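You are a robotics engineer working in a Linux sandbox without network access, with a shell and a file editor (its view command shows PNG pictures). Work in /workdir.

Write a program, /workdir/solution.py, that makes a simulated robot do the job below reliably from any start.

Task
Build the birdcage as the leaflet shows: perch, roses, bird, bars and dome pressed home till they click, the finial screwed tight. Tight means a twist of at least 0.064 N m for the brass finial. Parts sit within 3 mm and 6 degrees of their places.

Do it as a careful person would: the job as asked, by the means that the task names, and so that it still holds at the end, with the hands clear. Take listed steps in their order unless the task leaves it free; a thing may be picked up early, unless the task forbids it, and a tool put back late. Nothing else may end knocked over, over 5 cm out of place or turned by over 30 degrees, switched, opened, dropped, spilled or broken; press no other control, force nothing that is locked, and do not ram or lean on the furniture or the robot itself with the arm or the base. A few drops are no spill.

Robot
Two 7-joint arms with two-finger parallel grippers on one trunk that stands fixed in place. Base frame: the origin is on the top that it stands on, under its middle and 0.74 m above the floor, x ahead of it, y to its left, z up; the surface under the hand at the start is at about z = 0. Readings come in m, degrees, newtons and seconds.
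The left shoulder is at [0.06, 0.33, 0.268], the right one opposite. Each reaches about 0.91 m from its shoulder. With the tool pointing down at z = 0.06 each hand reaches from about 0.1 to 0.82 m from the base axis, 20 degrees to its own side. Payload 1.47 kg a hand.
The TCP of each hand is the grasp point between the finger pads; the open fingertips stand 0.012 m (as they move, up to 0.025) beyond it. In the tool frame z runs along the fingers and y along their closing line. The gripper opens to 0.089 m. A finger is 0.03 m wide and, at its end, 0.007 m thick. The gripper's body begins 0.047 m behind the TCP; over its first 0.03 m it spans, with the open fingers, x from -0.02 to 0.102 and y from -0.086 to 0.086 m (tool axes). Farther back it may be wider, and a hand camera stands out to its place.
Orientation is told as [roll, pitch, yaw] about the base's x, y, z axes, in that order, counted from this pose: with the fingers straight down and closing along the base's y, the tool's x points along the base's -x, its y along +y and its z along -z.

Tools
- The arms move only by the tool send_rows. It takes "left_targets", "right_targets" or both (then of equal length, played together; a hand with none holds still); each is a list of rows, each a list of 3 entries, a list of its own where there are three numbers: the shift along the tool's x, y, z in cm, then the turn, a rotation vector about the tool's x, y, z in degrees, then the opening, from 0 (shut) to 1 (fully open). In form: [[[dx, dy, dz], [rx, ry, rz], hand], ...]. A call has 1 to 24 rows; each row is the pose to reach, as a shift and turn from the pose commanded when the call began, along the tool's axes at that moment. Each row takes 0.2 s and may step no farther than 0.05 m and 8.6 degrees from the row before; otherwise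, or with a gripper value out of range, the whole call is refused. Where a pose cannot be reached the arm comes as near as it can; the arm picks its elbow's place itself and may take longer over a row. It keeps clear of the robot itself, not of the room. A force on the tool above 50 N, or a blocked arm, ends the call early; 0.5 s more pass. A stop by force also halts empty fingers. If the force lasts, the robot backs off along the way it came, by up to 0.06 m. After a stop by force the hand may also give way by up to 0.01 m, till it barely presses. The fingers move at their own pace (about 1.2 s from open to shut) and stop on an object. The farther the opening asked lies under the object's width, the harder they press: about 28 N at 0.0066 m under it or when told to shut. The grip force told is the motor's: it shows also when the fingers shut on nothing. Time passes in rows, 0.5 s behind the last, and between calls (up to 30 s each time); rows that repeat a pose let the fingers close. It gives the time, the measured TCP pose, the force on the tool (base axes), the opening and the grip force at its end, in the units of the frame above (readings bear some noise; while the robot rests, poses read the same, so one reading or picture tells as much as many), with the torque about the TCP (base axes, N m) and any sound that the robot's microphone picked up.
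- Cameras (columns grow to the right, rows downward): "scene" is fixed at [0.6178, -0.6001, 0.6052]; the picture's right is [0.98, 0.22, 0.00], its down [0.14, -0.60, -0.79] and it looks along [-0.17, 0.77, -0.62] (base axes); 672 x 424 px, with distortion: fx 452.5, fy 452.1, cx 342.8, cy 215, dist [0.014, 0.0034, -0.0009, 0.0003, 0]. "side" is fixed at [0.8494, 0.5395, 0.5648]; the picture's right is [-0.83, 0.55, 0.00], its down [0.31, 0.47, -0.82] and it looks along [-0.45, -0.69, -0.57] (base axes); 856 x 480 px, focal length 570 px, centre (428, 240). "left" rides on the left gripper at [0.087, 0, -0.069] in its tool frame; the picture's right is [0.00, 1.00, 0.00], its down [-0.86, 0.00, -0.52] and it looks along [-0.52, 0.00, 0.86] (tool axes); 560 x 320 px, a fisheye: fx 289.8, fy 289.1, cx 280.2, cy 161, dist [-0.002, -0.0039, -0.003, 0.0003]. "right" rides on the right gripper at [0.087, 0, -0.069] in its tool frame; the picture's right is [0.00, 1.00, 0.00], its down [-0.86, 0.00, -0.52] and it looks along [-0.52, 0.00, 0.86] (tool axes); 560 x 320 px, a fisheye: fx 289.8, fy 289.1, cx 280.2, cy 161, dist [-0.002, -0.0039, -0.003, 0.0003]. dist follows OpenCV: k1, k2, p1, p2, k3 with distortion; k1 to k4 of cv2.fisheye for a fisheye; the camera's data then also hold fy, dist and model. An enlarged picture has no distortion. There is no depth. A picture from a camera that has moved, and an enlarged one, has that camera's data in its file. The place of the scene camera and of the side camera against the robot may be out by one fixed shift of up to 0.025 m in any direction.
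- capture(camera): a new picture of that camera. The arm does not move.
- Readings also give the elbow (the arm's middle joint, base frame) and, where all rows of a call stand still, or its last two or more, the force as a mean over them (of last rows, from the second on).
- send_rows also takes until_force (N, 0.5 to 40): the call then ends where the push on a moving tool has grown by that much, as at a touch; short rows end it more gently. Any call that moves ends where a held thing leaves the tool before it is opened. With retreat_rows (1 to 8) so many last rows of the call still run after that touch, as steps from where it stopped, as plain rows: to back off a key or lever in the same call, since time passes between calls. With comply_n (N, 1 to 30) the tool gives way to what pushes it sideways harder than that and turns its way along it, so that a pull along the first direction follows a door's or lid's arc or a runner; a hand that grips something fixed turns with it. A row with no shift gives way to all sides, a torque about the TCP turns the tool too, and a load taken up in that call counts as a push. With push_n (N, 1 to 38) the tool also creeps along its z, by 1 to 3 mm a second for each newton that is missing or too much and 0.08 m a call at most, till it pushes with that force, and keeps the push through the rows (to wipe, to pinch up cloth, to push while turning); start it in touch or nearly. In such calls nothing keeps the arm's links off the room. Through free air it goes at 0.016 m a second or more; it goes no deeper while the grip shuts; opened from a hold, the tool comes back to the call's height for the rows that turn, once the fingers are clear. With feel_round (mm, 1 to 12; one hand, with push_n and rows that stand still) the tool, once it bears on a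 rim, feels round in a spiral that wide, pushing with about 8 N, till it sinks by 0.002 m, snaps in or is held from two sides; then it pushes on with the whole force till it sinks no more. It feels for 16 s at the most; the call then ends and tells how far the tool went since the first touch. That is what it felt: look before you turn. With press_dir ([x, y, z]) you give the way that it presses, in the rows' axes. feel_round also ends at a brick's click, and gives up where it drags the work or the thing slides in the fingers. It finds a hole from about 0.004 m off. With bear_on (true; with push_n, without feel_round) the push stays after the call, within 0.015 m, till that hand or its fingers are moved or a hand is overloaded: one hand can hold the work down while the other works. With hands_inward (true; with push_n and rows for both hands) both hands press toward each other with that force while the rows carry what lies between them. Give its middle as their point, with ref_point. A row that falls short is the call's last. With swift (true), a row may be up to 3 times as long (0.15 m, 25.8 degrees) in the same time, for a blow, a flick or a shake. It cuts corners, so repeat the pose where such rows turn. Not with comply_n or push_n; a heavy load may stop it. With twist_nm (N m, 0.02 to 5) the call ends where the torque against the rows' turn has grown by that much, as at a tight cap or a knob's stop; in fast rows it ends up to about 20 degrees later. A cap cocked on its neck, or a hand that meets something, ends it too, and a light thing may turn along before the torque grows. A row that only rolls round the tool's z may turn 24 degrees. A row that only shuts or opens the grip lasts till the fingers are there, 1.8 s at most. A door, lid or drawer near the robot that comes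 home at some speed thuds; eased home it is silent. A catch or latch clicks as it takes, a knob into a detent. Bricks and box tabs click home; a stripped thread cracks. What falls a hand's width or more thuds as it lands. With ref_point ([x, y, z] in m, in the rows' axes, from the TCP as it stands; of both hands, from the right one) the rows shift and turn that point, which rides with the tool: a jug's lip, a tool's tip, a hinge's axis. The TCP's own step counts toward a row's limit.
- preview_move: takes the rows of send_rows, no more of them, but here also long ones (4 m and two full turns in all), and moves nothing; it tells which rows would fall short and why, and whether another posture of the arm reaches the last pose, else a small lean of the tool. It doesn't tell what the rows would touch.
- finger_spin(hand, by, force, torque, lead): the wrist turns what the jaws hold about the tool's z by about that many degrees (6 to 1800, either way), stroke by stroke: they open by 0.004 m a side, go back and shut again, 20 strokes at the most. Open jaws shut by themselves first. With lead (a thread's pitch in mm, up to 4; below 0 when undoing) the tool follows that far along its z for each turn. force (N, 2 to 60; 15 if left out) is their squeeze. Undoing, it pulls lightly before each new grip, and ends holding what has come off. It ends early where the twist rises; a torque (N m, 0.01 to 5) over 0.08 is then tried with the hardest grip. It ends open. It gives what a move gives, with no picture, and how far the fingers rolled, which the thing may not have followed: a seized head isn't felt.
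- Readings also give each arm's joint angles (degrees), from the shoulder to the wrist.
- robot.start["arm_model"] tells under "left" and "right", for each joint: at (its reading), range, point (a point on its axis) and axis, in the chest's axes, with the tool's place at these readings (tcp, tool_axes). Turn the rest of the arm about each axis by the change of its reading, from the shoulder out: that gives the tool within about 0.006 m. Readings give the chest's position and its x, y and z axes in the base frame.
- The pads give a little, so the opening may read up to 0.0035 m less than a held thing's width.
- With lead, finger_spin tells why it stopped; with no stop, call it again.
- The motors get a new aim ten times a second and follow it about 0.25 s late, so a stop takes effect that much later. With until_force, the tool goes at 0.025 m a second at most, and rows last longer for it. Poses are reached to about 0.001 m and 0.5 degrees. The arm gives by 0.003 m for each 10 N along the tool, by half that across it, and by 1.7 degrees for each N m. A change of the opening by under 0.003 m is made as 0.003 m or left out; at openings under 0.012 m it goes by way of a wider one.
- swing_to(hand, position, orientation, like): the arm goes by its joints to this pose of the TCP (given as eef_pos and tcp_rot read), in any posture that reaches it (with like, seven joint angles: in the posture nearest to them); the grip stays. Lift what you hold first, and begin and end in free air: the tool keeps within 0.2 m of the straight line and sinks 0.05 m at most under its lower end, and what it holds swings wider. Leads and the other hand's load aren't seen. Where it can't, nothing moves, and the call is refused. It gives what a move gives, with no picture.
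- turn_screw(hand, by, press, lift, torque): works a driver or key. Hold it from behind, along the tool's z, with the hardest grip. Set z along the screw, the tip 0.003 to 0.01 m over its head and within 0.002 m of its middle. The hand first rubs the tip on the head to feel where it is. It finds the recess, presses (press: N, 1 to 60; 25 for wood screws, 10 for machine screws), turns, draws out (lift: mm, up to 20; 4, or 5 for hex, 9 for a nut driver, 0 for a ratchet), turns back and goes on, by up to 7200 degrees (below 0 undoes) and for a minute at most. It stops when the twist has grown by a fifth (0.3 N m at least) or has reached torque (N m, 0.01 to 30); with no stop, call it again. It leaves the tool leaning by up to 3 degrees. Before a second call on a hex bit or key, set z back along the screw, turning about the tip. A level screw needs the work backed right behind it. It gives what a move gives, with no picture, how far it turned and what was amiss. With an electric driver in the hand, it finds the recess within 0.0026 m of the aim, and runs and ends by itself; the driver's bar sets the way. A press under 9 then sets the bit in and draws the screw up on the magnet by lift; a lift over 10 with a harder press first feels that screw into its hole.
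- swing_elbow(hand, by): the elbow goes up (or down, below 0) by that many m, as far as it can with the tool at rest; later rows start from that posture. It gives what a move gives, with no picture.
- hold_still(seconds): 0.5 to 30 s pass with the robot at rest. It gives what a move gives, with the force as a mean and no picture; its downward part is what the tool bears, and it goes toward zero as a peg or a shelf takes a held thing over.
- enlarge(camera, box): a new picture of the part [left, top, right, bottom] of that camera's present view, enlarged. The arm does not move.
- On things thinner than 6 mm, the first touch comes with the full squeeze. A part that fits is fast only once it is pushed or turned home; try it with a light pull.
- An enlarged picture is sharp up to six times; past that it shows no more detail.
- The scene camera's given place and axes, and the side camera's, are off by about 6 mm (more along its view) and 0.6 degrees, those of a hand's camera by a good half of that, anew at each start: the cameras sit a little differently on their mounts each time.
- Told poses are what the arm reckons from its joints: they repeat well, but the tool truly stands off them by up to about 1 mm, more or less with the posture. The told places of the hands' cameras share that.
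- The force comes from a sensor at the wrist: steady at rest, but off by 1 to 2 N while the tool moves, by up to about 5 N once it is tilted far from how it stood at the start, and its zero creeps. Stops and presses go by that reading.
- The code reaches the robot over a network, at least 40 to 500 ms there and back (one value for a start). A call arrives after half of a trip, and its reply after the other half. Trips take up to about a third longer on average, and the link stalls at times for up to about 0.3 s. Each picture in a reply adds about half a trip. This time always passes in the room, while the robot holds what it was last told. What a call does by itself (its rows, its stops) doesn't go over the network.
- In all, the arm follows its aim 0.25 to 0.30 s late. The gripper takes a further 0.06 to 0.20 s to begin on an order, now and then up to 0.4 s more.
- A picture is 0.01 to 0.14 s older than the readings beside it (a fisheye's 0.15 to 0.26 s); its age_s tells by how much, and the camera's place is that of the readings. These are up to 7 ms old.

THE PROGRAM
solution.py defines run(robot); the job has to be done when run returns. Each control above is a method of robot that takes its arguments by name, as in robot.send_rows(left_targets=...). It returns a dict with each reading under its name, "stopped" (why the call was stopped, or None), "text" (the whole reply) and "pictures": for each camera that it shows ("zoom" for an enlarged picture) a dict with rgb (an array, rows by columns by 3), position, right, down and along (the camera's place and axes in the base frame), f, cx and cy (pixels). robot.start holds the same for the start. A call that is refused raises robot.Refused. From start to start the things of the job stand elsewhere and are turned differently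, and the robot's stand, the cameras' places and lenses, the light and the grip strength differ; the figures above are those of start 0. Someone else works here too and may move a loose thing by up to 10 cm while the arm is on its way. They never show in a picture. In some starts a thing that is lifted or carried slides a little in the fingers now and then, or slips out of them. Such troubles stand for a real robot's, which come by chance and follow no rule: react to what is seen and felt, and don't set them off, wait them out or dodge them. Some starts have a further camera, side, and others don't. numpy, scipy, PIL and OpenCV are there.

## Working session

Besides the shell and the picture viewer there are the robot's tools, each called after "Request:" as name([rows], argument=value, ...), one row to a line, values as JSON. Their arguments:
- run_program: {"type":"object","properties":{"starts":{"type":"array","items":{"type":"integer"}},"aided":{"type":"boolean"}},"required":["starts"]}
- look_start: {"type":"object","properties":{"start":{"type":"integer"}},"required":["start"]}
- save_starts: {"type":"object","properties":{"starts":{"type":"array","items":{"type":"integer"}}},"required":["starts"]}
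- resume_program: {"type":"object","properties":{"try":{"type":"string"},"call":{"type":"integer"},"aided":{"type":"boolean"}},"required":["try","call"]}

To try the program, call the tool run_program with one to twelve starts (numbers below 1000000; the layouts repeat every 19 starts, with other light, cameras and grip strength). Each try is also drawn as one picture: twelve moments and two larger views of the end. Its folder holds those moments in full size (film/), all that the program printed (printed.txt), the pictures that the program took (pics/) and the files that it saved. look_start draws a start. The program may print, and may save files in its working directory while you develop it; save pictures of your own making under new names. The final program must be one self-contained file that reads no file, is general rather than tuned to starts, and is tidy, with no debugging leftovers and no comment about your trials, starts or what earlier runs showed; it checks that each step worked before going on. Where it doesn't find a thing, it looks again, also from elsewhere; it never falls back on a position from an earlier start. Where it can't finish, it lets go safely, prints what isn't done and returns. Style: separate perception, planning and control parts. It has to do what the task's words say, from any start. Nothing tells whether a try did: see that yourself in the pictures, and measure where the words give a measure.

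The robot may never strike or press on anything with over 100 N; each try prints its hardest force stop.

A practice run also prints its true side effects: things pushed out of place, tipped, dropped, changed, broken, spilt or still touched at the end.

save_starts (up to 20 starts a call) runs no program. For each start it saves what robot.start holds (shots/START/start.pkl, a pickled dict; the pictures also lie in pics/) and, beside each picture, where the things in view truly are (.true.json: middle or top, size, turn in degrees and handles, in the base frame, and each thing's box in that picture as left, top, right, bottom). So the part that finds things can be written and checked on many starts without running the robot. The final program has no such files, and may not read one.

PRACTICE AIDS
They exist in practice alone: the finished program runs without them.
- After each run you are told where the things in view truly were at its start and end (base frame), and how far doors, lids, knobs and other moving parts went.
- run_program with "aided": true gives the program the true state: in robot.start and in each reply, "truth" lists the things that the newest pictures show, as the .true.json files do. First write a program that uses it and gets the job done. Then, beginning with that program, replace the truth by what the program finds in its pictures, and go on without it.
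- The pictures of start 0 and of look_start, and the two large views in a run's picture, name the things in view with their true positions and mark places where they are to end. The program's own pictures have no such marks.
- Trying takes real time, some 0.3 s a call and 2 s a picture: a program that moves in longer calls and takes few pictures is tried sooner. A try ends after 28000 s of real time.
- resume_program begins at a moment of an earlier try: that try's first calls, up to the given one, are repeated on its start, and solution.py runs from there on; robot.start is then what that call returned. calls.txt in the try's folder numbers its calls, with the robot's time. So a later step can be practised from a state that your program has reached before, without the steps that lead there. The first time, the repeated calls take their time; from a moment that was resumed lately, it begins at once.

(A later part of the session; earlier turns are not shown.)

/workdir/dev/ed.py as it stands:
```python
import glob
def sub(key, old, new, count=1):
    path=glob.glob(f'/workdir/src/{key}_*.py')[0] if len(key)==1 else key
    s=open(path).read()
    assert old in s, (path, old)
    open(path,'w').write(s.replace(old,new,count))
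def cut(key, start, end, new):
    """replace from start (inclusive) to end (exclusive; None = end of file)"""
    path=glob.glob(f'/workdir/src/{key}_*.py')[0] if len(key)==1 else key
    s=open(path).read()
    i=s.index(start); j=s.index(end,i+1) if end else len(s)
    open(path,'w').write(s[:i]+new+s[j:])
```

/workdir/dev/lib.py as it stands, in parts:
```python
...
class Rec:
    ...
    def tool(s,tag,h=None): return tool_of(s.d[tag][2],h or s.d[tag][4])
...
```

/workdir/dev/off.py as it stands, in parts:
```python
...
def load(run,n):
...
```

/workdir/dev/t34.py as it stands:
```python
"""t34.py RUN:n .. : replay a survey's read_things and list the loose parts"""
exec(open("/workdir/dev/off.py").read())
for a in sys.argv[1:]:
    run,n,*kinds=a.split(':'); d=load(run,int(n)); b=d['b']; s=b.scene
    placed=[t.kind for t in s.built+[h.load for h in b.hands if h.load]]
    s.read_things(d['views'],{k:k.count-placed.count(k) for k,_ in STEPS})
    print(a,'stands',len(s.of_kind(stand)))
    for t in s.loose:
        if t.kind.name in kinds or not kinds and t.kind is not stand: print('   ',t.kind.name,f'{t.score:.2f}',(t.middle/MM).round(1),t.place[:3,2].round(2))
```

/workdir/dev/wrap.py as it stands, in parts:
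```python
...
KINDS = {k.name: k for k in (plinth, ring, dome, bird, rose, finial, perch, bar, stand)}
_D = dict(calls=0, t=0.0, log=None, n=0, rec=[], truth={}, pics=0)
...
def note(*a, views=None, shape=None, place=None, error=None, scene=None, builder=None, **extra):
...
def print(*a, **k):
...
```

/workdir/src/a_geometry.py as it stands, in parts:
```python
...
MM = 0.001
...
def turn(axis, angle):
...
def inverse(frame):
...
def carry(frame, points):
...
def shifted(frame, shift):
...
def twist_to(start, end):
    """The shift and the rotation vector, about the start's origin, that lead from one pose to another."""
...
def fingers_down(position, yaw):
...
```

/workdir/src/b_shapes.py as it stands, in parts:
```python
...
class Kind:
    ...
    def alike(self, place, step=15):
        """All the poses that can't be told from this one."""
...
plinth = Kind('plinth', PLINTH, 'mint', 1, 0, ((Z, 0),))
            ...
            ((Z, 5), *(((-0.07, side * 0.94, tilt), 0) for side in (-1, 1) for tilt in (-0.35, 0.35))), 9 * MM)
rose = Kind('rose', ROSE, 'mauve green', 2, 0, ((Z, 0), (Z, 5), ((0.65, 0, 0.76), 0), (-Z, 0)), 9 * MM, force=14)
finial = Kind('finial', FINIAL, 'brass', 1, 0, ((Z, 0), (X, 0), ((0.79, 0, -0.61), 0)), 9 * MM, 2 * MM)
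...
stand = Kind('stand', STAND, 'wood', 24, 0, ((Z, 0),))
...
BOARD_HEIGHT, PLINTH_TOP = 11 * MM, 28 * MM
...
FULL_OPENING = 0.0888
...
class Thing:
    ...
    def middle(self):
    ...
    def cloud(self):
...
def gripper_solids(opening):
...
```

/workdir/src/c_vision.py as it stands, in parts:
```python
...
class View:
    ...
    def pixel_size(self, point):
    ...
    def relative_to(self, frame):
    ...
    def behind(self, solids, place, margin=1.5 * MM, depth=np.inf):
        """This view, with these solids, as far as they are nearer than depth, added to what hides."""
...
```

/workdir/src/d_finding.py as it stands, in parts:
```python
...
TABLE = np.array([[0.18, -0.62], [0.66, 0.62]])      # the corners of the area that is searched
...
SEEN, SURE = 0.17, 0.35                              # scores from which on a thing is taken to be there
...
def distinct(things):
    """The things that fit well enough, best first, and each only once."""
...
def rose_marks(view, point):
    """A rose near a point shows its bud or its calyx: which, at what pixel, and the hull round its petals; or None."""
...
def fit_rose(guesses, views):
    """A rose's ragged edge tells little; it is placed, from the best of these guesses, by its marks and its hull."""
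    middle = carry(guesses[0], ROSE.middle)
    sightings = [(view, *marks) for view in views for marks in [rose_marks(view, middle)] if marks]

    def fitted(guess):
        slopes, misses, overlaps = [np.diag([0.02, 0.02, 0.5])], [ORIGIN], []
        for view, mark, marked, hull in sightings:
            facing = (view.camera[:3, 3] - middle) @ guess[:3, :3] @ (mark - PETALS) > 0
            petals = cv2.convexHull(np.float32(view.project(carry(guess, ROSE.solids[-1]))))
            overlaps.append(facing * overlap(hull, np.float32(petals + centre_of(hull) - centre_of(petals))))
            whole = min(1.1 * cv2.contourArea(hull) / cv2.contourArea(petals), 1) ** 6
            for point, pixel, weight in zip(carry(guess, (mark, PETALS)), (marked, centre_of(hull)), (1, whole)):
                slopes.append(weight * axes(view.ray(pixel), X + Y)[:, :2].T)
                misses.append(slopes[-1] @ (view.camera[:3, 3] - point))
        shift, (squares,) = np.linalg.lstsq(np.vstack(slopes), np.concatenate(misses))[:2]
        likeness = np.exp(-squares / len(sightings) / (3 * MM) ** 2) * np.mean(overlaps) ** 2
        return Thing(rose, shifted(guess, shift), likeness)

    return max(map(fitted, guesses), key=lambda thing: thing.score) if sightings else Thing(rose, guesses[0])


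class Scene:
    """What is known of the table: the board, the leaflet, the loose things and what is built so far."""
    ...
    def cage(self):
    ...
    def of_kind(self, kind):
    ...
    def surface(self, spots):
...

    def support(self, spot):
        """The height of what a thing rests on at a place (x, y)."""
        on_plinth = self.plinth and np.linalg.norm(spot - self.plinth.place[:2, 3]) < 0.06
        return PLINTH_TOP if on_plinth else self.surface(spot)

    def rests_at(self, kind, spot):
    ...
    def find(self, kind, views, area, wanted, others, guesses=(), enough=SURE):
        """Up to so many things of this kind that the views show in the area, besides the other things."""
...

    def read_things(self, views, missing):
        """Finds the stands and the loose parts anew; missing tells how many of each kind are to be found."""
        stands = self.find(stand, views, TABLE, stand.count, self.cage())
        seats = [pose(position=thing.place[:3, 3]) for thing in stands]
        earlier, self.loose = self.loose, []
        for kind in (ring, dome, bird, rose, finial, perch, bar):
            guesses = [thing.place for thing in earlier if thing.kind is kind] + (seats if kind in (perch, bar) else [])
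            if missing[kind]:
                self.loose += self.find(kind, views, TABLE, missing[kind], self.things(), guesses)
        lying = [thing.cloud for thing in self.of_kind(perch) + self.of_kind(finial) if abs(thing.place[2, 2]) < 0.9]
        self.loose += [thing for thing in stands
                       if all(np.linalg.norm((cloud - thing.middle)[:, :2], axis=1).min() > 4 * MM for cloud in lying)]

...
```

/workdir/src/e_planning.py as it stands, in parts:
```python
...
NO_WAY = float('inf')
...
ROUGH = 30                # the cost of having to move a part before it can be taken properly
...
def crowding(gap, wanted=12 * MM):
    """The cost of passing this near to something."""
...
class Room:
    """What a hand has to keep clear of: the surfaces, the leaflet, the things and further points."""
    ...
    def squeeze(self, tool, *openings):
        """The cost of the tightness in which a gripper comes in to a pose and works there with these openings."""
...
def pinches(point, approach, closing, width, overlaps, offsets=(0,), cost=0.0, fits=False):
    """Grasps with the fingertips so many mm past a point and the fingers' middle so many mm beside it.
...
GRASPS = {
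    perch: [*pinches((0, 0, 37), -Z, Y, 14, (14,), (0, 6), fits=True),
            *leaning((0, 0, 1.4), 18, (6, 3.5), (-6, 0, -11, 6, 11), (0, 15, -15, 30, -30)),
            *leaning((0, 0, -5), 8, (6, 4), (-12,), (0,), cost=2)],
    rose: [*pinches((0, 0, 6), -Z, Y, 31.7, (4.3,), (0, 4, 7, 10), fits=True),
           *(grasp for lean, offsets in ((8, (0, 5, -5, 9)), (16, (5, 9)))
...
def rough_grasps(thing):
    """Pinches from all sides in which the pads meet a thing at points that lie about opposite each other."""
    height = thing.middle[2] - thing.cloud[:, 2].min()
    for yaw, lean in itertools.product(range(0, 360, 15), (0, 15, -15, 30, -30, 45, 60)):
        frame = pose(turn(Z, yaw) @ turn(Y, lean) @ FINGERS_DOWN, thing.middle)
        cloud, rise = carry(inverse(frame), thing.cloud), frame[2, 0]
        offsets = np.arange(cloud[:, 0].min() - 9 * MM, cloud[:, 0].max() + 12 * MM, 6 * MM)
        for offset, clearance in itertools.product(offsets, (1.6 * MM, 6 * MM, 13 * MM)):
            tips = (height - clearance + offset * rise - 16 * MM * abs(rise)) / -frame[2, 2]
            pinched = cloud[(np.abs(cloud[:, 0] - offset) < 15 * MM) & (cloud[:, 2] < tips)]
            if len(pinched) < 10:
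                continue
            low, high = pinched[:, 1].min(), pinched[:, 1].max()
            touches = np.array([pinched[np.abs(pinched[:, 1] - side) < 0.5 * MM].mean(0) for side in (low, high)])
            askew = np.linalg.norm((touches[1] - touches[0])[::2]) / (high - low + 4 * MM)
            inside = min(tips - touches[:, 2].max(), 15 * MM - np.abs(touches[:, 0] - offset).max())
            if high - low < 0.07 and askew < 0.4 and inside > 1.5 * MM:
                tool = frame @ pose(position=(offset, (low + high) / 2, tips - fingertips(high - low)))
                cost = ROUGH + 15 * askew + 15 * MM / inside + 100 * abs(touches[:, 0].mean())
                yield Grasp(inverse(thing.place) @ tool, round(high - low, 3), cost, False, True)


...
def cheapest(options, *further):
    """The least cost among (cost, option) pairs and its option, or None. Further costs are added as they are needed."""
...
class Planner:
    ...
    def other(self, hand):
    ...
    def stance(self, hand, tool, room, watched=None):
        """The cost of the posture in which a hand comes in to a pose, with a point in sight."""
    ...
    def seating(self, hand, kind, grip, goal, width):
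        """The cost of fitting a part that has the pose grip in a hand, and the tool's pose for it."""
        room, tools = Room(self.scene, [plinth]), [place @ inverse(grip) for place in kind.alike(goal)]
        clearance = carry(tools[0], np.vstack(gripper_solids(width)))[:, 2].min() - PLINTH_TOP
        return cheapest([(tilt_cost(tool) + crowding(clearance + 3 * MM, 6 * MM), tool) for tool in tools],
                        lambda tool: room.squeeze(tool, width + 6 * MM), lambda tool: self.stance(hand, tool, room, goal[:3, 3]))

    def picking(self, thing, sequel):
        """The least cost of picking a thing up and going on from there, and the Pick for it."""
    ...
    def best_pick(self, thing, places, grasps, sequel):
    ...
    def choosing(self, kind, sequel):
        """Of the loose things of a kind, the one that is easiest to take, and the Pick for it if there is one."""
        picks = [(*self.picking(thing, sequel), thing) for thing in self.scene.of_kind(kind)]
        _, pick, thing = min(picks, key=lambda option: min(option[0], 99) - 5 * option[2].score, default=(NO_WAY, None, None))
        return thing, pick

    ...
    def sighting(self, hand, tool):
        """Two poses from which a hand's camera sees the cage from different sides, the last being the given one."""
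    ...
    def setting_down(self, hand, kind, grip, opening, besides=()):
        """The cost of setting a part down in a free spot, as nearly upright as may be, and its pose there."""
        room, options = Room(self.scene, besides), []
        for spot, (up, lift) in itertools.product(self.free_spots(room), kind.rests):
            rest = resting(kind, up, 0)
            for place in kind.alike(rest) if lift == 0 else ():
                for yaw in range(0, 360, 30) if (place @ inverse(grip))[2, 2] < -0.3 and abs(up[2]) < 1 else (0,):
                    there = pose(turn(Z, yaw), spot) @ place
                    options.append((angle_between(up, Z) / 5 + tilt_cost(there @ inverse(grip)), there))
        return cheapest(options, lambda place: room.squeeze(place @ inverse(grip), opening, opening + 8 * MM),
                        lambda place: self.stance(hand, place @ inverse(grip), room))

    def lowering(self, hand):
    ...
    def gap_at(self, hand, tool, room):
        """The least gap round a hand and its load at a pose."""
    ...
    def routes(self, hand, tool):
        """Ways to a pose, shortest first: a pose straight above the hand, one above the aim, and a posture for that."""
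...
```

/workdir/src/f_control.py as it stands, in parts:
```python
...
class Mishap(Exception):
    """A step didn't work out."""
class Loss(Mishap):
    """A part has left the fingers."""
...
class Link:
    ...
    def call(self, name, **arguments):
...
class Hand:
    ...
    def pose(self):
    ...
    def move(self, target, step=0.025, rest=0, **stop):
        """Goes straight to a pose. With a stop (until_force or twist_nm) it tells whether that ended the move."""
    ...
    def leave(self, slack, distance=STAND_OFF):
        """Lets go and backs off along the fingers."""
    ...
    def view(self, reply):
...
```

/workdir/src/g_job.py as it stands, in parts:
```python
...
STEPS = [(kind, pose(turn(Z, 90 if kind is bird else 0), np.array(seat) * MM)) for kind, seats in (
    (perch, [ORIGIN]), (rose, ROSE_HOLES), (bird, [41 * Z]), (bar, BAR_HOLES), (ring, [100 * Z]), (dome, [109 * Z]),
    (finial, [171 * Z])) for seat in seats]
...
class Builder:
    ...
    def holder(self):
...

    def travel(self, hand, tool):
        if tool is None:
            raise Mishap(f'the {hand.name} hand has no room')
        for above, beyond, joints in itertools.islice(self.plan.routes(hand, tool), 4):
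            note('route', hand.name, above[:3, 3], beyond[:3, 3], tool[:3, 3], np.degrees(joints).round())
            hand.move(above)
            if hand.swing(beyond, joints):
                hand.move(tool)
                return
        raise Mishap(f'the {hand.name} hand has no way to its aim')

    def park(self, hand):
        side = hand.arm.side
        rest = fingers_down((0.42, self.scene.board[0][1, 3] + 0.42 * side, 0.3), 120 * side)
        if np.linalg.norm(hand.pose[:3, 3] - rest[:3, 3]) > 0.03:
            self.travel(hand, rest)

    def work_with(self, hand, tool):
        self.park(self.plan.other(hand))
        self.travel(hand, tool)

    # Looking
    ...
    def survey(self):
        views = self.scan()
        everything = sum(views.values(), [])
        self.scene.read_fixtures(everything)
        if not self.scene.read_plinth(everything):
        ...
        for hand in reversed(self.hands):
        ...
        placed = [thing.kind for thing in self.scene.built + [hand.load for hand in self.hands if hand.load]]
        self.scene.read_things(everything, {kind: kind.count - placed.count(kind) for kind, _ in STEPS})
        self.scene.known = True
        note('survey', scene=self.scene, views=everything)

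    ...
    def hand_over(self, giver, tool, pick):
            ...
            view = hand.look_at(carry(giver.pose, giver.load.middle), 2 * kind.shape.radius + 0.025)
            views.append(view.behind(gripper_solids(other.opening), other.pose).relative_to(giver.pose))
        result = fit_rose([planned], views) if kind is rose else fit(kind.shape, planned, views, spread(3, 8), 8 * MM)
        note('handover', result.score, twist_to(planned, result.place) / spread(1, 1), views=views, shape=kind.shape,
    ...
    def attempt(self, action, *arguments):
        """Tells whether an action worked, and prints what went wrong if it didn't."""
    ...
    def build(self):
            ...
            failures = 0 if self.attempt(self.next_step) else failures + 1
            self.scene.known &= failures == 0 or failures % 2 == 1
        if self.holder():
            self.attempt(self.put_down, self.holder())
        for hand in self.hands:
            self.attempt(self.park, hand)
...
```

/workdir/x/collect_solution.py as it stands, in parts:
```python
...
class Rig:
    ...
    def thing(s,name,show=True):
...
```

```bash
cd /workdir; for x in 018_start4:95 020_start18:205 023_start18:620 024_start10:559 024_start10:862 027_start32:175 028_start39:154 028_start39:207 028_start46:161 028_start47:145 029_start53:138 029_start56:132 029_start58:125 029_start58:304; do r=${x%:*}; n=${x#*:}; echo "== $x"; awk -v n=$n '$1+0<=n && $1+0>n-40 && ($4=="grasp"||$4=="route"||$4=="gauge"||$4=="handover"||$4=="swing_to"||$4=="send_rows")' runs/$r/log.txt | tr -s ' ' | awk '$4=="grasp"{s=""} {s=s "\n" $0} END{print s}' | sed 's/\] \[.*\] \[\(.*\)\] \[.*/] -> \1/' | cut -c1-90 | grep . ; done
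```

```text
== 018_start4:95
 80 144.4 169 grasp 0 0.0136 27.8 [0.2 0. 0.1]
 82 147.6 170 route right [ 0.4592 -0.0649 0.2281] ->  0.42 -0.42 0.3 
 83 150.3 170 route left [0.4588 0.0338 0.2035] -> 0.52 0.0223 0.1979
 84 153.7 170 route right [ 0.42 -0.42 0.3 ] ->  0.5218 -0.069 0.2211
 85 157.4 170 route left [0.52 0.0223 0.1979] -> 0.52 0.0223 0.1979
 87 158.6 170 route left [0.52 0.0223 0.1979] -> 0.52 0.0223 0.1979
 90 162.7 170 route left [0.52 0.0223 0.1979] -> 0.52 0.0223 0.1979
 93 166.8 171 gauge perch 0.7419 [ 0.587 0.3936 -0.9233 -0.6473 0.1653 -0.2398] [ 0.001 -0
 93 166.8 171 route right [ 0.5218 -0.069 0.2211] ->  0.42 -0.42 0.3 
 94 170.9 171 route left [0.52 0.0223 0.1979] -> 0.3798 0.0007 0.1099
 95 173.5 171 swing_to stopped (left hand): the held thing left the tool; the commanded po
 95 173.5 171 route left [0.3815 0.001 0.1117] -> 0.4296 0.4345 0.2578
== 020_start18:205
 202 364.2 7 grasp 0 0.004 25.4 [-0.7 -0.3 -0.3]
 204 367.9 8 route right [ 0.4796 -0.0891 0.0922] ->  0.46 -0.0245 0.1701
 205 371.1 8 swing_to stopped (right hand): the held thing left the tool; the commanded po
 205 371.1 8 route right [ 0.4666 -0.026 0.1495] ->  0.42 -0.421 0.3 
== 023_start18:620
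 610 1085.7 63 grasp 0 0.012 27.9 [0.1 0.5 0.5]
 611 1087.5 63 route right [ 0.3469 -0.2154 0.1811] -> 0.47 0.0309 0.1952
 613 1093.9 63 route left [0.42 0.419 0.3 ] -> 0.4709 0.1527 0.1645
 614 1097.5 63 route right [0.47 0.0309 0.1952] -> 0.47 0.0309 0.1952
 616 1098.9 63 route right [0.47 0.0309 0.1952] -> 0.47 0.0309 0.1952
 619 1103.9 63 route right [0.47 0.0309 0.1952] -> 0.47 0.0309 0.1952
 620 1107.0 63 swing_to stopped (right hand): the held thing left the tool; the commanded 
 620 1107.0 64 route right [0.4703 0.0315 0.1948] ->  0.42 -0.421 0.3 
== 024_start10:559
 550 828.7 57 grasp 0 0.012 28 [0.2 0.1 0.4]
 552 831.2 57 route right [ 0.3447 -0.215 0.2717] -> 0.47 0.0308 0.1954
 555 838.2 57 route left [0.42 0.419 0.3 ] -> 0.4689 0.1487 0.1609
 556 841.6 57 route right [0.47 0.0308 0.1954] -> 0.47 0.0308 0.1954
 558 842.8 58 route right [0.47 0.0308 0.1954] -> 0.47 0.0308 0.1954
 559 846.2 58 swing_to stopped (right hand): the held thing left the tool; the commanded p
 559 846.2 58 route right [0.47 0.0308 0.1958] ->  0.42 -0.421 0.3 
== 024_start10:862
 859 1275.8 91 grasp 0 0.0236 28 [-0.1 -0.2 0.7]
 861 1279.2 91 route left [0.5437 0.3786 0.0731] -> 0.52 0.0136 0.1792
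 862 1282.7 91 swing_to stopped (left hand): the held thing left the tool; the commanded p
== 027_start32:175
 144 272.7 74 grasp 0.0259 0.0297 10 [0.5 0.3 1.7]
 146 276.2 74 route right [ 0.4716 -0.1064 0.0942] -> 0.47 0.0657 0.1206
 147 282.7 74 route left [0.42 0.42 0.3 ] -> 0.4664 0.156 0.1687
 148 286.3 74 route right [0.47 0.0657 0.1206] -> 0.47 0.0657 0.1206
 150 287.6 74 route right [0.47 0.0657 0.1206] -> 0.47 0.0657 0.1206
 153 292.1 74 route right [0.47 0.0657 0.1206] -> 0.47 0.0657 0.1206
 156 296.6 75 gauge rose 0.92012864 [ 0.4 0.14 0.02 10.96 -1.68 -0.1 ] [-0.0045 -0.0005 0.
 156 296.6 75 route left [0.4664 0.156 0.1687] -> 0.42 0.42 0.3 
 157 300.7 75 route right [0.47 0.0657 0.1206] ->  0.42 -0.42 0.3 
 158 304.4 75 route left [0.42 0.42 0.3 ] -> 0.4336 0.4392 0.2722
 163 308.0 75 route left [0.4336 0.4392 0.2722] -> 0.4336 0.2592 0.2722
 168 311.8 75 route left [0.4336 0.2592 0.2722] -> 0.4336 0.1092 0.2722
 173 316.0 76 route left [0.4336 0.1092 0.2722] -> 0.42 0.42 0.3 
 174 319.0 76 route right [ 0.42 -0.42 0.3 ] ->  0.4297 -0.4388 0.2578
 175 321.4 76 swing_to stopped (right hand): the held thing left the tool; the commanded p
 175 321.4 76 route right [ 0.43 -0.4386 0.2583] ->  0.42 -0.42 0.3 
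== 028_start39:154
 140 254.9 33 grasp 0.0259 0.0296 9.1 [ 0. 0.1 -0.2]
 142 258.9 33 route right [ 0.4772 -0.0035 0.0921] -> 0.47 0.0665 0.1189
 143 263.4 33 route left [0.42 0.419 0.3 ] -> 0.4693 0.1533 0.163 
 144 267.1 33 route right [0.47 0.0665 0.1189] -> 0.47 0.0665 0.1189
 146 268.6 34 route right [0.47 0.0665 0.1189] -> 0.47 0.0665 0.1189
 149 273.6 34 route right [0.47 0.0665 0.1189] -> 0.47 0.0665 0.1189
 152 278.6 34 gauge rose 0.95749897 [-0.059 -0.2636 -0.1669 0.0941 0.0476 0.1497] [ 0.0046
 152 278.6 34 route left [0.4693 0.1533 0.163 ] -> 0.42 0.419 0.3 
 153 283.0 34 route right [0.47 0.0665 0.1189] ->  0.3992 -0.0206 0.1187
 154 285.5 34 swing_to stopped (right hand): the held thing left the tool; the commanded p
 154 285.5 34 route right [ 0.4033 -0.0118 0.1188] ->  0.42 -0.421 0.3 
== 028_start39:207
 204 370.9 54 grasp 0.0259 0.0293 8.1 [-0.1 0. 0.1]
 206 374.6 54 route left [0.5376 0.0116 0.0923] -> 0.52 0.0132 0.1784
 207 376.6 54 swing_to stopped (left hand): the held thing left the tool; the commanded po
== 028_start46:161
 122 196.3 32 send_rows stopped in row 10 (left hand): the force on the tool changed by as
 125 200.8 32 send_rows stopped in row 10 (left hand): the force on the tool changed by as
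 128 205.5 32 send_rows stopped in row 10 (left hand): the force on the tool changed by as
 131 210.1 32 send_rows stopped in row 10 (left hand): the force on the tool changed by as
 134 214.7 32 send_rows stopped in row 10 (left hand): the force on the tool changed by as
 137 219.3 32 send_rows stopped in row 10 (left hand): the force on the tool changed by as
 140 223.8 32 send_rows stopped in row 10 (left hand): the force on the tool changed by as
 143 228.7 32 send_rows stopped in row 10 (left hand): the force on the tool changed by as
 146 233.2 32 send_rows stopped in row 10 (left hand): the force on the tool changed by as
 149 235.8 32 route left [ 0.3813 -0.0009 0.1123] -> 0.42 0.0223 0.1978
 150 240.4 32 route right [ 0.42 -0.42 0.3 ] ->  0.4201 -0.0753 0.2255
 151 244.3 32 route left [0.42 0.0223 0.1978] -> 0.42 0.0223 0.1978
 153 245.5 33 route left [0.42 0.0223 0.1978] -> 0.42 0.0223 0.1978
 156 249.7 33 route left [0.42 0.0223 0.1978] -> 0.42 0.0223 0.1978
 159 254.0 33 gauge perch 0.73583394 [ 2.92 0.04 -2.99 -0.18 -0.91 1.39] [-0.0088 -0.021 0
 159 254.0 33 route right [ 0.4201 -0.0753 0.2255] ->  0.42 -0.42 0.3 
 160 258.3 33 route left [0.42 0.0223 0.1978] -> 0.383 0.0027 0.1079
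 161 261.0 33 swing_to stopped (left hand): the held thing left the tool; the commanded po
== 028_start47:145
 136 223.8 39 grasp 0.029 0.0319 6.3 [-0.2 -0.2 0. ]
 138 227.3 40 route right [ 0.491 -0.1044 0.0919] ->  0.47 -0.0933 0.1785
 139 230.5 40 route left [0.42 0.42 0.3 ] ->  0.4682 -0.0117 0.2259
 140 234.4 40 route right [ 0.47 -0.0933 0.1785] ->  0.47 -0.0933 0.1785
 142 235.5 40 route right [ 0.47 -0.0933 0.2235] ->  0.47 -0.0933 0.1785
 145 241.9 40 send_rows stopped in row 6 (right hand): the held thing left the tool; the c
 145 241.9 40 route right [ 0.47 -0.0933 0.1782] ->  0.42 -0.42 0.3 
== 029_start53:138
 135 227.3 28 grasp 0.025 0.0292 10.9 [-0.5 0.1 0. ]
 137 230.1 28 route left [0.5252 0.0547 0.0955] -> 0.52 0.0131 0.1782
 138 232.3 28 swing_to stopped (left hand): the held thing left the tool; the commanded po
== 029_start56:132
 123 201.4 21 grasp 0.02665 0.0319 15.5 [0. 0.1 0.3]
 125 205.2 21 route left [0.5605 0.1413 0.0915] ->  0.47 -0.067 0.1179
 126 209.2 21 route right [ 0.42 -0.42 0.3 ] ->  0.4705 -0.1438 0.1622
 128 214.4 21 route left [ 0.47 -0.067 0.1179] ->  0.47 -0.067 0.1179
 130 215.7 22 route left [ 0.47 -0.067 0.2079] ->  0.47 -0.067 0.1179
 132 219.5 22 swing_to stopped (left hand): the held thing left the tool; the commanded po
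== 029_start58:125
 123 208.9 50 grasp 0 0.014 27.7 [0.1 0.3 0.2]
 124 210.7 51 route left [0.4593 0.0431 0.0829] -> 0.52 0.28 0.211
 125 213.3 51 swing_to stopped (left hand): the held thing left the tool; the commanded po
== 029_start58:304
 301 496.4 82 grasp 0.0264 0.0302 8.5 [-0.5 -0.6 0.7]
 303 499.9 82 route left [ 0.4784 -0.0523 0.0781] -> 0.52 0.013 0.178
 304 503.9 82 swing_to stopped (left hand): the held thing left the tool; the commanded po
```

```bash
cd /workdir; cat > dev/t36.py <<'E'
"""t36.py RUN:n:kind : trace the candidates of one kind in a survey"""
exec(open("/workdir/dev/off.py").read())
for a in sys.argv[1:]:
    run,n,k=a.split(':'); d=load(run,int(n)); b=d['b']; s=b.scene; kind=KINDS[k]
    bf=Scene.best_fit
    def best_fit(self,kk,places,views,others):
        r=bf(self,kk,places,views,others)
        if kk is kind: print('   ',len(places),(carry(places[0],kk.shape.middle)/MM).round(),places[0][:3,2].round(2),'->',f'{r.score:.2f}',(r.middle/MM).round(1),r.place[:3,2].round(2))
        return r
    Scene.best_fit=best_fit
    placed=[t.kind for t in s.built+[h.load for h in b.hands if h.load]]
    print(a); s.read_things(d['views'],{k:k.count-placed.count(k) for k,_ in STEPS}); Scene.best_fit=bf
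E
python3 dev/t36.py 029_start55:22:rose 029_start58:36:rose
```

```text
029_start55:22:rose
    48 [520.  30.  20.] [-0.08  0.64  0.76] -> 0.07 [520.5  33.1  15.3] [ 0.  0. -1.]
029_start58:36:rose
    48 [504. -12.  20.] [-0.6  -0.25  0.76] -> 0.13 [503.5 -13.6  17.4] [ 0.  0. -1.]
    48 [516. 286.  20.] [0.52 0.4  0.76] -> 0.04 [519.8 285.9  15.4] [ 0.  0. -1.]
```

```bash
cd /workdir; PYTHONPATH=dev python3 - <<'E'
from ed import *
sub('d',"""    sightings = [(view, *marks) for view in views for marks in [rose_marks(view, middle)] if marks]
""","""    sightings = [(view, *marks) for view in views for marks in [rose_marks(view, middle)] if marks]
    sightings = [sighting for sighting in sightings if sighting[0].pixel_size(middle) < MM] or sightings
""")
# deep grasp of the rose
cut('e',"    rose: [*pinches((0, 0, 6)","    bird: [","""    rose: [*pinches((0, 0, 6), -Z, Y, 31.7, (7, 6), (0, 4, 7, 9), fits=True),
           *(grasp for lean, offsets in ((8, (0, 5, -5, 9)), (16, (5, 9)))
             for grasp in pinches((0, 0, 6), turn(Y, lean) @ -Z, Y, 31.7, (7,), offsets, lean / 8, True)),
           *pinches((0, 0, 6), -Z, Y, 31.7, (4.3,), (0, 4, 7), 15, True),
           *pinches((0, 0, -6), Z, Y, 3.8, (5,), (0, 6, 11))],
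""")
sub('b',"(-Z, 0)), 9 * MM, force=14)","(-Z, 0)), 9 * MM, 3.5 * MM, 14)")
sub('e',"crowding(clearance + 3 * MM, 6 * MM)","crowding(clearance + kind.peg - kind.entry, 6 * MM)")
sub('e',"""                cost = ROUGH + 15 * askew + 15 * MM / inside + 100 * abs(touches[:, 0].mean())
""","""                cost = ROUGH + 15 * askew + 15 * MM / inside + 100 * abs(touches[:, 0].mean())
                cost += 20 * (thing.kind is rose and high - low < 0.027)      # its petals hold only across the rim
""")
sub('e',"""        return cheapest(options, lambda place: room.squeeze(place @ inverse(grip), opening, opening + 8 * MM),
                        lambda place: self.stance(hand, place @ inverse(grip), room))
""","""
        def regrasp_cost(place):
            return NO_WAY if self.best_pick(Thing(kind, place), kind.alike(place), GRASPS[kind], lambda *_: 0)[1] is None else 0

        return cheapest(options, lambda place: room.squeeze(shifted(place @ inverse(grip), 2 * MM * Z), opening, opening + 8 * MM),
                        lambda place: self.stance(hand, place @ inverse(grip), room), regrasp_cost)
""")
sub('e',"""        picks = [(*self.picking(thing, sequel), thing) for thing in self.scene.of_kind(kind)]
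""","""        things = self.scene.of_kind(kind)
        in_the_way = [thing for thing in things if thing.score > SURE and self.scene.on_plinth(thing.cloud[:, :2]).any()]
        picks = [(*self.picking(thing, sequel), thing) for thing in in_the_way or things]
""")
sub('e',"is easiest to take, and the Pick for it if there is one.","is in the way or else easiest to take, and the Pick for it if there is one.")
sub('d',"""        on_plinth = self.plinth and np.linalg.norm(spot - self.plinth.place[:2, 3]) < 0.06
        return PLINTH_TOP if on_plinth else self.surface(spot)
""","""        return PLINTH_TOP if self.plinth and self.on_plinth(spot) else self.surface(spot)
""")
sub('d',"""    def support(self, spot):""","""    def on_plinth(self, spots):
        return np.linalg.norm(spots - self.plinth.place[:2, 3], axis=-1) < 0.06

    def support(self, spot):""")
E
grep -n "besides" src/e_planning.py; python3 dev/t36.py 029_start55:22:rose 029_start58:36:rose; W=150 ./L 029_start54 | grep -v ' press \| step \|calibrate\|ready' | head -40; grep -A8 'survey \[' runs/029_start54/log.txt | grep perch
```

```text
86:    def __init__(self, scene, besides=(), further=()):
91:        clouds = [thing.cloud for thing in scene.things(*besides)]
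256:    def room_for(self, hand, besides=()):
263:        return Room(self.scene, besides, further)
381:    def setting_down(self, hand, kind, grip, opening, besides=()):
383:        room, options = Room(self.scene, besides), []
029_start55:22:rose
    48 [520.  30.  20.] [-0.08  0.64  0.76] -> 0.67 [518.7  31.5  21.3] [ 0.  0. -1.]
029_start58:36:rose
    48 [504. -12.  20.] [-0.6  -0.25  0.76] -> 0.72 [502.1 -12.7  21.7] [ 0.  0. -1.]
    48 [516. 286.  20.] [0.52 0.4  0.76] -> 0.70 [517.6 287.3  20.8] [ 0.  0. -1.]
 56 72.8 20 survey [003]
 60 102.8 26 inspect perch True 0.7189 [ 0.4936 -0.0057 0.0201] [-0.0678 -0.9977 -0.0093] [004]
 60 102.8 28 pick left 16 False [0.49 0.0085 0.0412] [ 0.2105 -0.0052 -0.9776] 0.023
 64 111.1 29 inspect perch True 0.7189 [ 0.4936 -0.006 0.0199] [-0.0496 -0.9977 -0.0459] [005]
 68 118.3 29 grasp 0 0.0172 27.3 [0. 0.1 0. ]
 76 130.5 30 handover 0.7740004 [-0.2846 0.1763 -0.0897 0.3702 -0.7868 -0.3041] [006]
 80 137.9 30 grasp 0 0.0133 27.9 [-0.8 0. 0.1]
 94 165.3 31 gauge perch 0.7300835 [ 0.97 0.1 -1.7 -0.23 -0. 1.31] [-0.0261 -0.0257 0.0116 0.0001 -0.0001 -0.0001] [007]
 96 172.4 31 DROP perch [0.3793 0.0999 0.0779] [-0.0036 -0.0015 -1. ]
 97 173.8 31 PRINT The perch was dropped on purpose.
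 131 205.5 40 survey [008]
 135 220.5 42 inspect perch True 0.2148 [ 0.4753 -0.1341 0.0195] [-0.1464 0.9874 -0.0599] [009]
 135 220.5 47 pick right True False [ 0.4679 -0.1056 0.0376] [ 0. -0. -1.] 0.027
 139 235.1 47 inspect perch False 0.2148 [ 0.4753 -0.1341 0.0195] [-0.1464 0.9874 -0.0599] [010]
 139 235.1 47 PRINT The perch is not where it was seen.
 172 266.5 55 survey [011]
 177 282.9 58 inspect perch True 0.3084 [0.3751 0.1 0.0571] [0.0071 0.0004 1. ] [012]
 177 282.9 61 pick left 1 True [0.3754 0.1001 0.0896] [-0.0071 -0.0004 -1. ] 0.026
 181 292.4 61 inspect perch False 0.3084 [0.3751 0.1 0.0571] [0.0071 0.0004 1. ] [013]
 181 292.4 61 PRINT The perch is not where it was seen.
 213 321.7 70 survey [014]
 217 339.4 75 inspect perch True 0.1906 [ 0.472 -0.0856 0.0194] [-0.0312 0.9981 -0.0531] [015]
 217 339.4 75 pick right 4 False [ 0.4736 -0.1046 0.0394] [-0.0483 -0.0546 -0.9973] 0.03
 221 346.4 76 inspect perch False 0.1906 [ 0.472 -0.0856 0.0194] [-0.0312 0.9981 -0.0531] [016]
 221 346.4 76 PRINT The perch is not where it was seen.
 254 378.9 85 survey [017]
 258 393.2 87 inspect perch True 0.1931 [ 0.4897 -0.1039 0.0203] [0.9967 0.0786 0.0206] [018]
 258 393.2 87 pick right 4 False [ 0.4692 -0.1056 0.0389] [ 0.0202 0.0055 -0.9998] 0.03
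 262 401.6 87 inspect perch False 0.1931 [ 0.4897 -0.1039 0.0203] [0.9967 0.0786 0.0206] [019]
 262 401.6 87 PRINT The perch is not where it was seen.
 295 431.9 94 survey [020]
 300 448.8 98 inspect perch True 0.3021 [0.3756 0.1 0.0573] [ 0.0017 -0.0013 1. ] [021]
 300 448.8 100 pick left 1 True [0.3757 0.0999 0.0898] [-0.0017 0.0013 -1. ] 0.026
 304 458.8 100 inspect perch False 0.3021 [0.3756 0.1 0.0573] [ 0.0017 -0.0013 1. ] [022]
 304 458.8 100 PRINT The perch is not where it was seen.
 336 488.5 111 survey [023]
 341 509.4 115 inspect perch True 0.3139 [0.3753 0.1003 0.0569] [ 0.0003 -0.0013 1. ] [024]
 341 509.4 117 pick left 0 True [0.3753 0.1002 0.0893] [-0.0003 0.0013 -1. ] 0.026
 345 519.4 118 inspect perch False 0.3139 [0.3753 0.1003 0.0569] [ 0.0003 -0.0013 1. ] [025]
 345 519.4 118 PRINT The perch is not where it was seen.
        perch 0.52 [494.5  -5.9  19.8] [-0.06 -1.   -0.07]
        perch 0.18 [ 462.9 -104.2   20.4] [-1.    0.05  0.03]
        perch 0.39 [379.8 100.4  57.3] [0. 0. 1.]
        perch 0.19 [474.2 -92.9  19.4] [-0.05  1.   -0.05]
        perch 0.20 [ 487.9 -103.5   20.2] [1.   0.08 0.01]
        perch 0.37 [380.  100.2  57.4] [ 0. -0.  1.]
        perch 0.22 [381.1 103.4  57. ] [ 0. -0.  1.]
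        perch 0.18 [ 463.  -103.8   20.2] [-1.    0.07  0.01]
        perch 0.39 [379.8 100.6  57.4] [0. 0. 1.]
```

```bash
cd /workdir; PYTHONPATH=dev python3 - <<'E'
from ed import *
sub('e',"""    def room_for(self, hand, besides=()):""","""    def rest(self, hand):
        side = hand.arm.side
        return fingers_down((0.42, self.scene.board[0][1, 3] + 0.42 * side, 0.3), 120 * side)

    def room_for(self, hand):""")
sub('e',"return Room(self.scene, besides, further)","return Room(self.scene, further=further)")
sub('e',"def setting_down(self, hand, kind, grip, opening, besides=()):","def setting_down(self, hand, kind, grip, opening):")
sub('e',"room, options = Room(self.scene, besides), []\n        for spot, (up","room, options = Room(self.scene), []\n        for spot, (up")
cut('g',"    def travel(self, hand, tool):","    def work_with(","""    def travel(self, hand, tool):
        \"\"\"Takes a hand to a pose, if need be by way of its resting place.\"\"\"
        def went(aim):
            for above, beyond, joints in itertools.islice(self.plan.routes(hand, aim), 8):
                note('route', hand.name, above[:3, 3], beyond[:3, 3], aim[:3, 3], np.degrees(joints).round())
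                hand.move(above)
                if hand.swing(beyond, joints):
                    hand.move(aim)
                    return True
            return False

        if tool is None:
            raise Mishap(f'the {hand.name} hand has no room')
        if not (went(tool) or went(self.plan.rest(hand)) and went(tool)):
            raise Mishap(f'the {hand.name} hand has no way to its aim')

    def park(self, hand):
        if np.linalg.norm((hand.pose - self.plan.rest(hand))[:3, 3]) > 0.03:
            self.travel(hand, self.plan.rest(hand))

""")
sub('g',"""            views.append(view.behind(gripper_solids(other.opening), other.pose).relative_to(giver.pose))
""","""            in_front = [] if kind is rose else gripper_solids(other.opening)
            views.append(view.behind(in_front, other.pose).relative_to(giver.pose))
""")
sub('g',"""            self.scene.known &= failures == 0 or failures % 2 == 1
""","""            self.scene.known &= failures == 0 or failures % 2 == 1
            if failures % 4 == 3 and self.holder():
                self.attempt(self.put_down, self.holder())
""")
sub('g',"""        self.scene.read_things(everything, {kind: kind.count - placed.count(kind) for kind, _ in STEPS})
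""","""        self.scene.read_things(everything, {kind: kind.count - placed.count(kind) for kind, _ in STEPS},
                               Thing(*STEPS[len(self.scene.built)]))
""")
sub('d','''    def read_things(self, views, missing):
        """Finds the stands and the loose parts anew; missing tells how many of each kind are to be found."""
''','''    def read_things(self, views, missing, due):
        """Finds the stands and so many loose parts of each kind anew; the part that is due may have fallen into its seat."""
''')
sub('d',"earlier, self.loose = self.loose, []","earlier, self.loose = self.loose + [Thing(due.kind, shifted(self.plinth.place @ due.place, 2 * MM * Z))], []")
E
sed -i 's/for k,_ in STEPS})/for k,_ in STEPS},Thing(*STEPS[len(s.built)]))/' dev/t24.py dev/t26.py dev/t34.py dev/t36.py
python3 dev/t36.py 029_start54:8:perch 029_start52:25:rose
cat > dev/e3.py <<'E'
# random drops for testing the recovery
DROP = dict(perch=0.0, rose=0.0, bird=0.0, bar=0.6, ring=0.0, dome=0.0, finial=0.0)
def experiment(b):
    rng = np.random.default_rng(int(abs(_D['start']['left_eef_pos'][0]) * 1e6 + abs(_D['start']['right_eef_pos'][1]) * 1e7) + _D['calls'])
    plan, swing = {}, Hand.swing
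    def dropping(hand, tool, joints):
        if not hand.load or np.abs(twist_to(hand.aim, tool)).max() < 1e-6:
            return swing(hand, tool, joints)
        step, name = len(b.scene.built), hand.load.kind.name
        if step not in plan:
            plan[step] = int(rng.integers(0, 2 if name in ('ring', 'dome') else 5)) if rng.random() < DROP[name] else -1
        plan[step] -= 1
        if plan[step] != -1:
            return swing(hand, tool, joints)
        way = tool[:3, 3] - hand.aim[:3, 3]
        share = rng.uniform(0.3, 1)
        room = b.plan.room_for(hand)
        if np.linalg.norm(way) > 0.05 and all(b.plan.gap_at(hand, shifted(hand.aim, way * s), room) > 0.01 for s in np.linspace(0, share, 12)):
            count = int(np.linalg.norm(way) * share / 0.02) + 1
            rows = [[(100 * (way * share * (i + 1) / count) @ hand.aim[:3, :3]).tolist(), [0, 0, 0],
                     float((hand.asked if i < count - 2 else hand.opening + 0.012) / FULL_OPENING)] for i in range(count)]
            hand.link.call('send_rows', **{f'{hand.name}_targets': rows})
            hand.aim = hand.pose
        else:
            swing(hand, tool, joints)
        note('DROP', name, carry(hand.pose, hand.load.middle), hand.pose[:3, 2])
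        hand.leave(6 * MM, 0)
        raise Loss(f'the {name} was dropped on purpose')
    Hand.swing = dropping
    b.build()
E
python3 build.py dev exp=dev/e3.py
```

```text
029_start54:8:perch
    1 [ 463. -104.   20.] [-1.    0.05  0.03] -> 0.18 [ 462.8 -104.    20.7] [-1.    0.06  0.05]
    1 [380. 100.  45.] [-0. -0.  1.] -> 0.59 [379.6 100.   43. ] [0.   0.01 1.  ]
    1 [525.  84.  41.] [0. 0. 1.] -> 0.08 [524.1  81.7  40.4] [ 0. -0.  1.]
    1 [525. 155.  41.] [0. 0. 1.] -> 0.08 [523.9 154.7  40.5] [ 0. -0.  1.]
    1 [346. 360.  41.] [0. 0. 1.] -> 0.16 [350.  359.9  40.4] [0. 0. 1.]
    1 [ 346. -161.   41.] [0. 0. 1.] -> 0.12 [ 350.3 -161.8   40.1] [-0. -0.  1.]
    1 [346. 315.  41.] [0. 0. 1.] -> 0.14 [349.7 316.7  40.3] [-0. -0.  1.]
    1 [380. 100.  58.] [0. 0. 1.] -> 0.16 [383.2  97.3  57.8] [-0. -0.  1.]
    1 [528.  15.  41.] [0. 0. 1.] -> 0.14 [526.6  14.1  40.5] [-0.  0.  1.]
    1 [525. 217.  41.] [0. 0. 1.] -> 0.06 [523.7 215.7  40.5] [0. 0. 1.]
    1 [345. 225.  41.] [0. 0. 1.] -> 0.03 [348.  226.4  40.5] [-0. -0.  1.]
    1 [345. 270.  41.] [0. 0. 1.] -> 0.13 [349.5 273.3  40.3] [0. 0. 1.]
    1 [345. -71.  41.] [0. 0. 1.] -> 0.06 [348.1 -68.7  40.6] [0. 0. 1.]
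    1 [ 346. -116.   41.] [0. 0. 1.] -> 0.06 [ 348.  -116.4   40.8] [-0.  0.  1.]
    1 [345. -26.  41.] [0. 0. 1.] -> 0.10 [350.5 -25.9  40.2] [-0. -0.  1.]
029_start52:25:rose
    1 [562. 130.  22.] [0. 0. 1.] -> 0.82 [562.4 129.6  22.2] [0. 0. 1.]
    1 [381. -27.  38.] [-0.56 -0.32  0.76] -> 0.59 [380.9 -26.5  38.1] [-0.56 -0.32  0.76]
    1 [400. -19.  32.] [-0.  0.  1.] -> 0.48 [382.3 -25.7  37.5] [-0.52 -0.4   0.76]
2221 lines
```

```bash
cd /workdir; PYTHONPATH=dev python3 - <<'E'
from ed import *
sub('d',"""        stands = self.find(stand, views, TABLE, stand.count, self.cage())
""","""        stands = self.find(stand, views, TABLE, stand.count, self.cage()) + [
            thing for thing in self.of_kind(stand) if thing.score > SURE]
        stands = [thing for thing in distinct(stands) if not self.on_plinth(thing.middle[:2])]
""")
E
python3 build.py dev exp=dev/e3.py
```

```text
2223 lines
```

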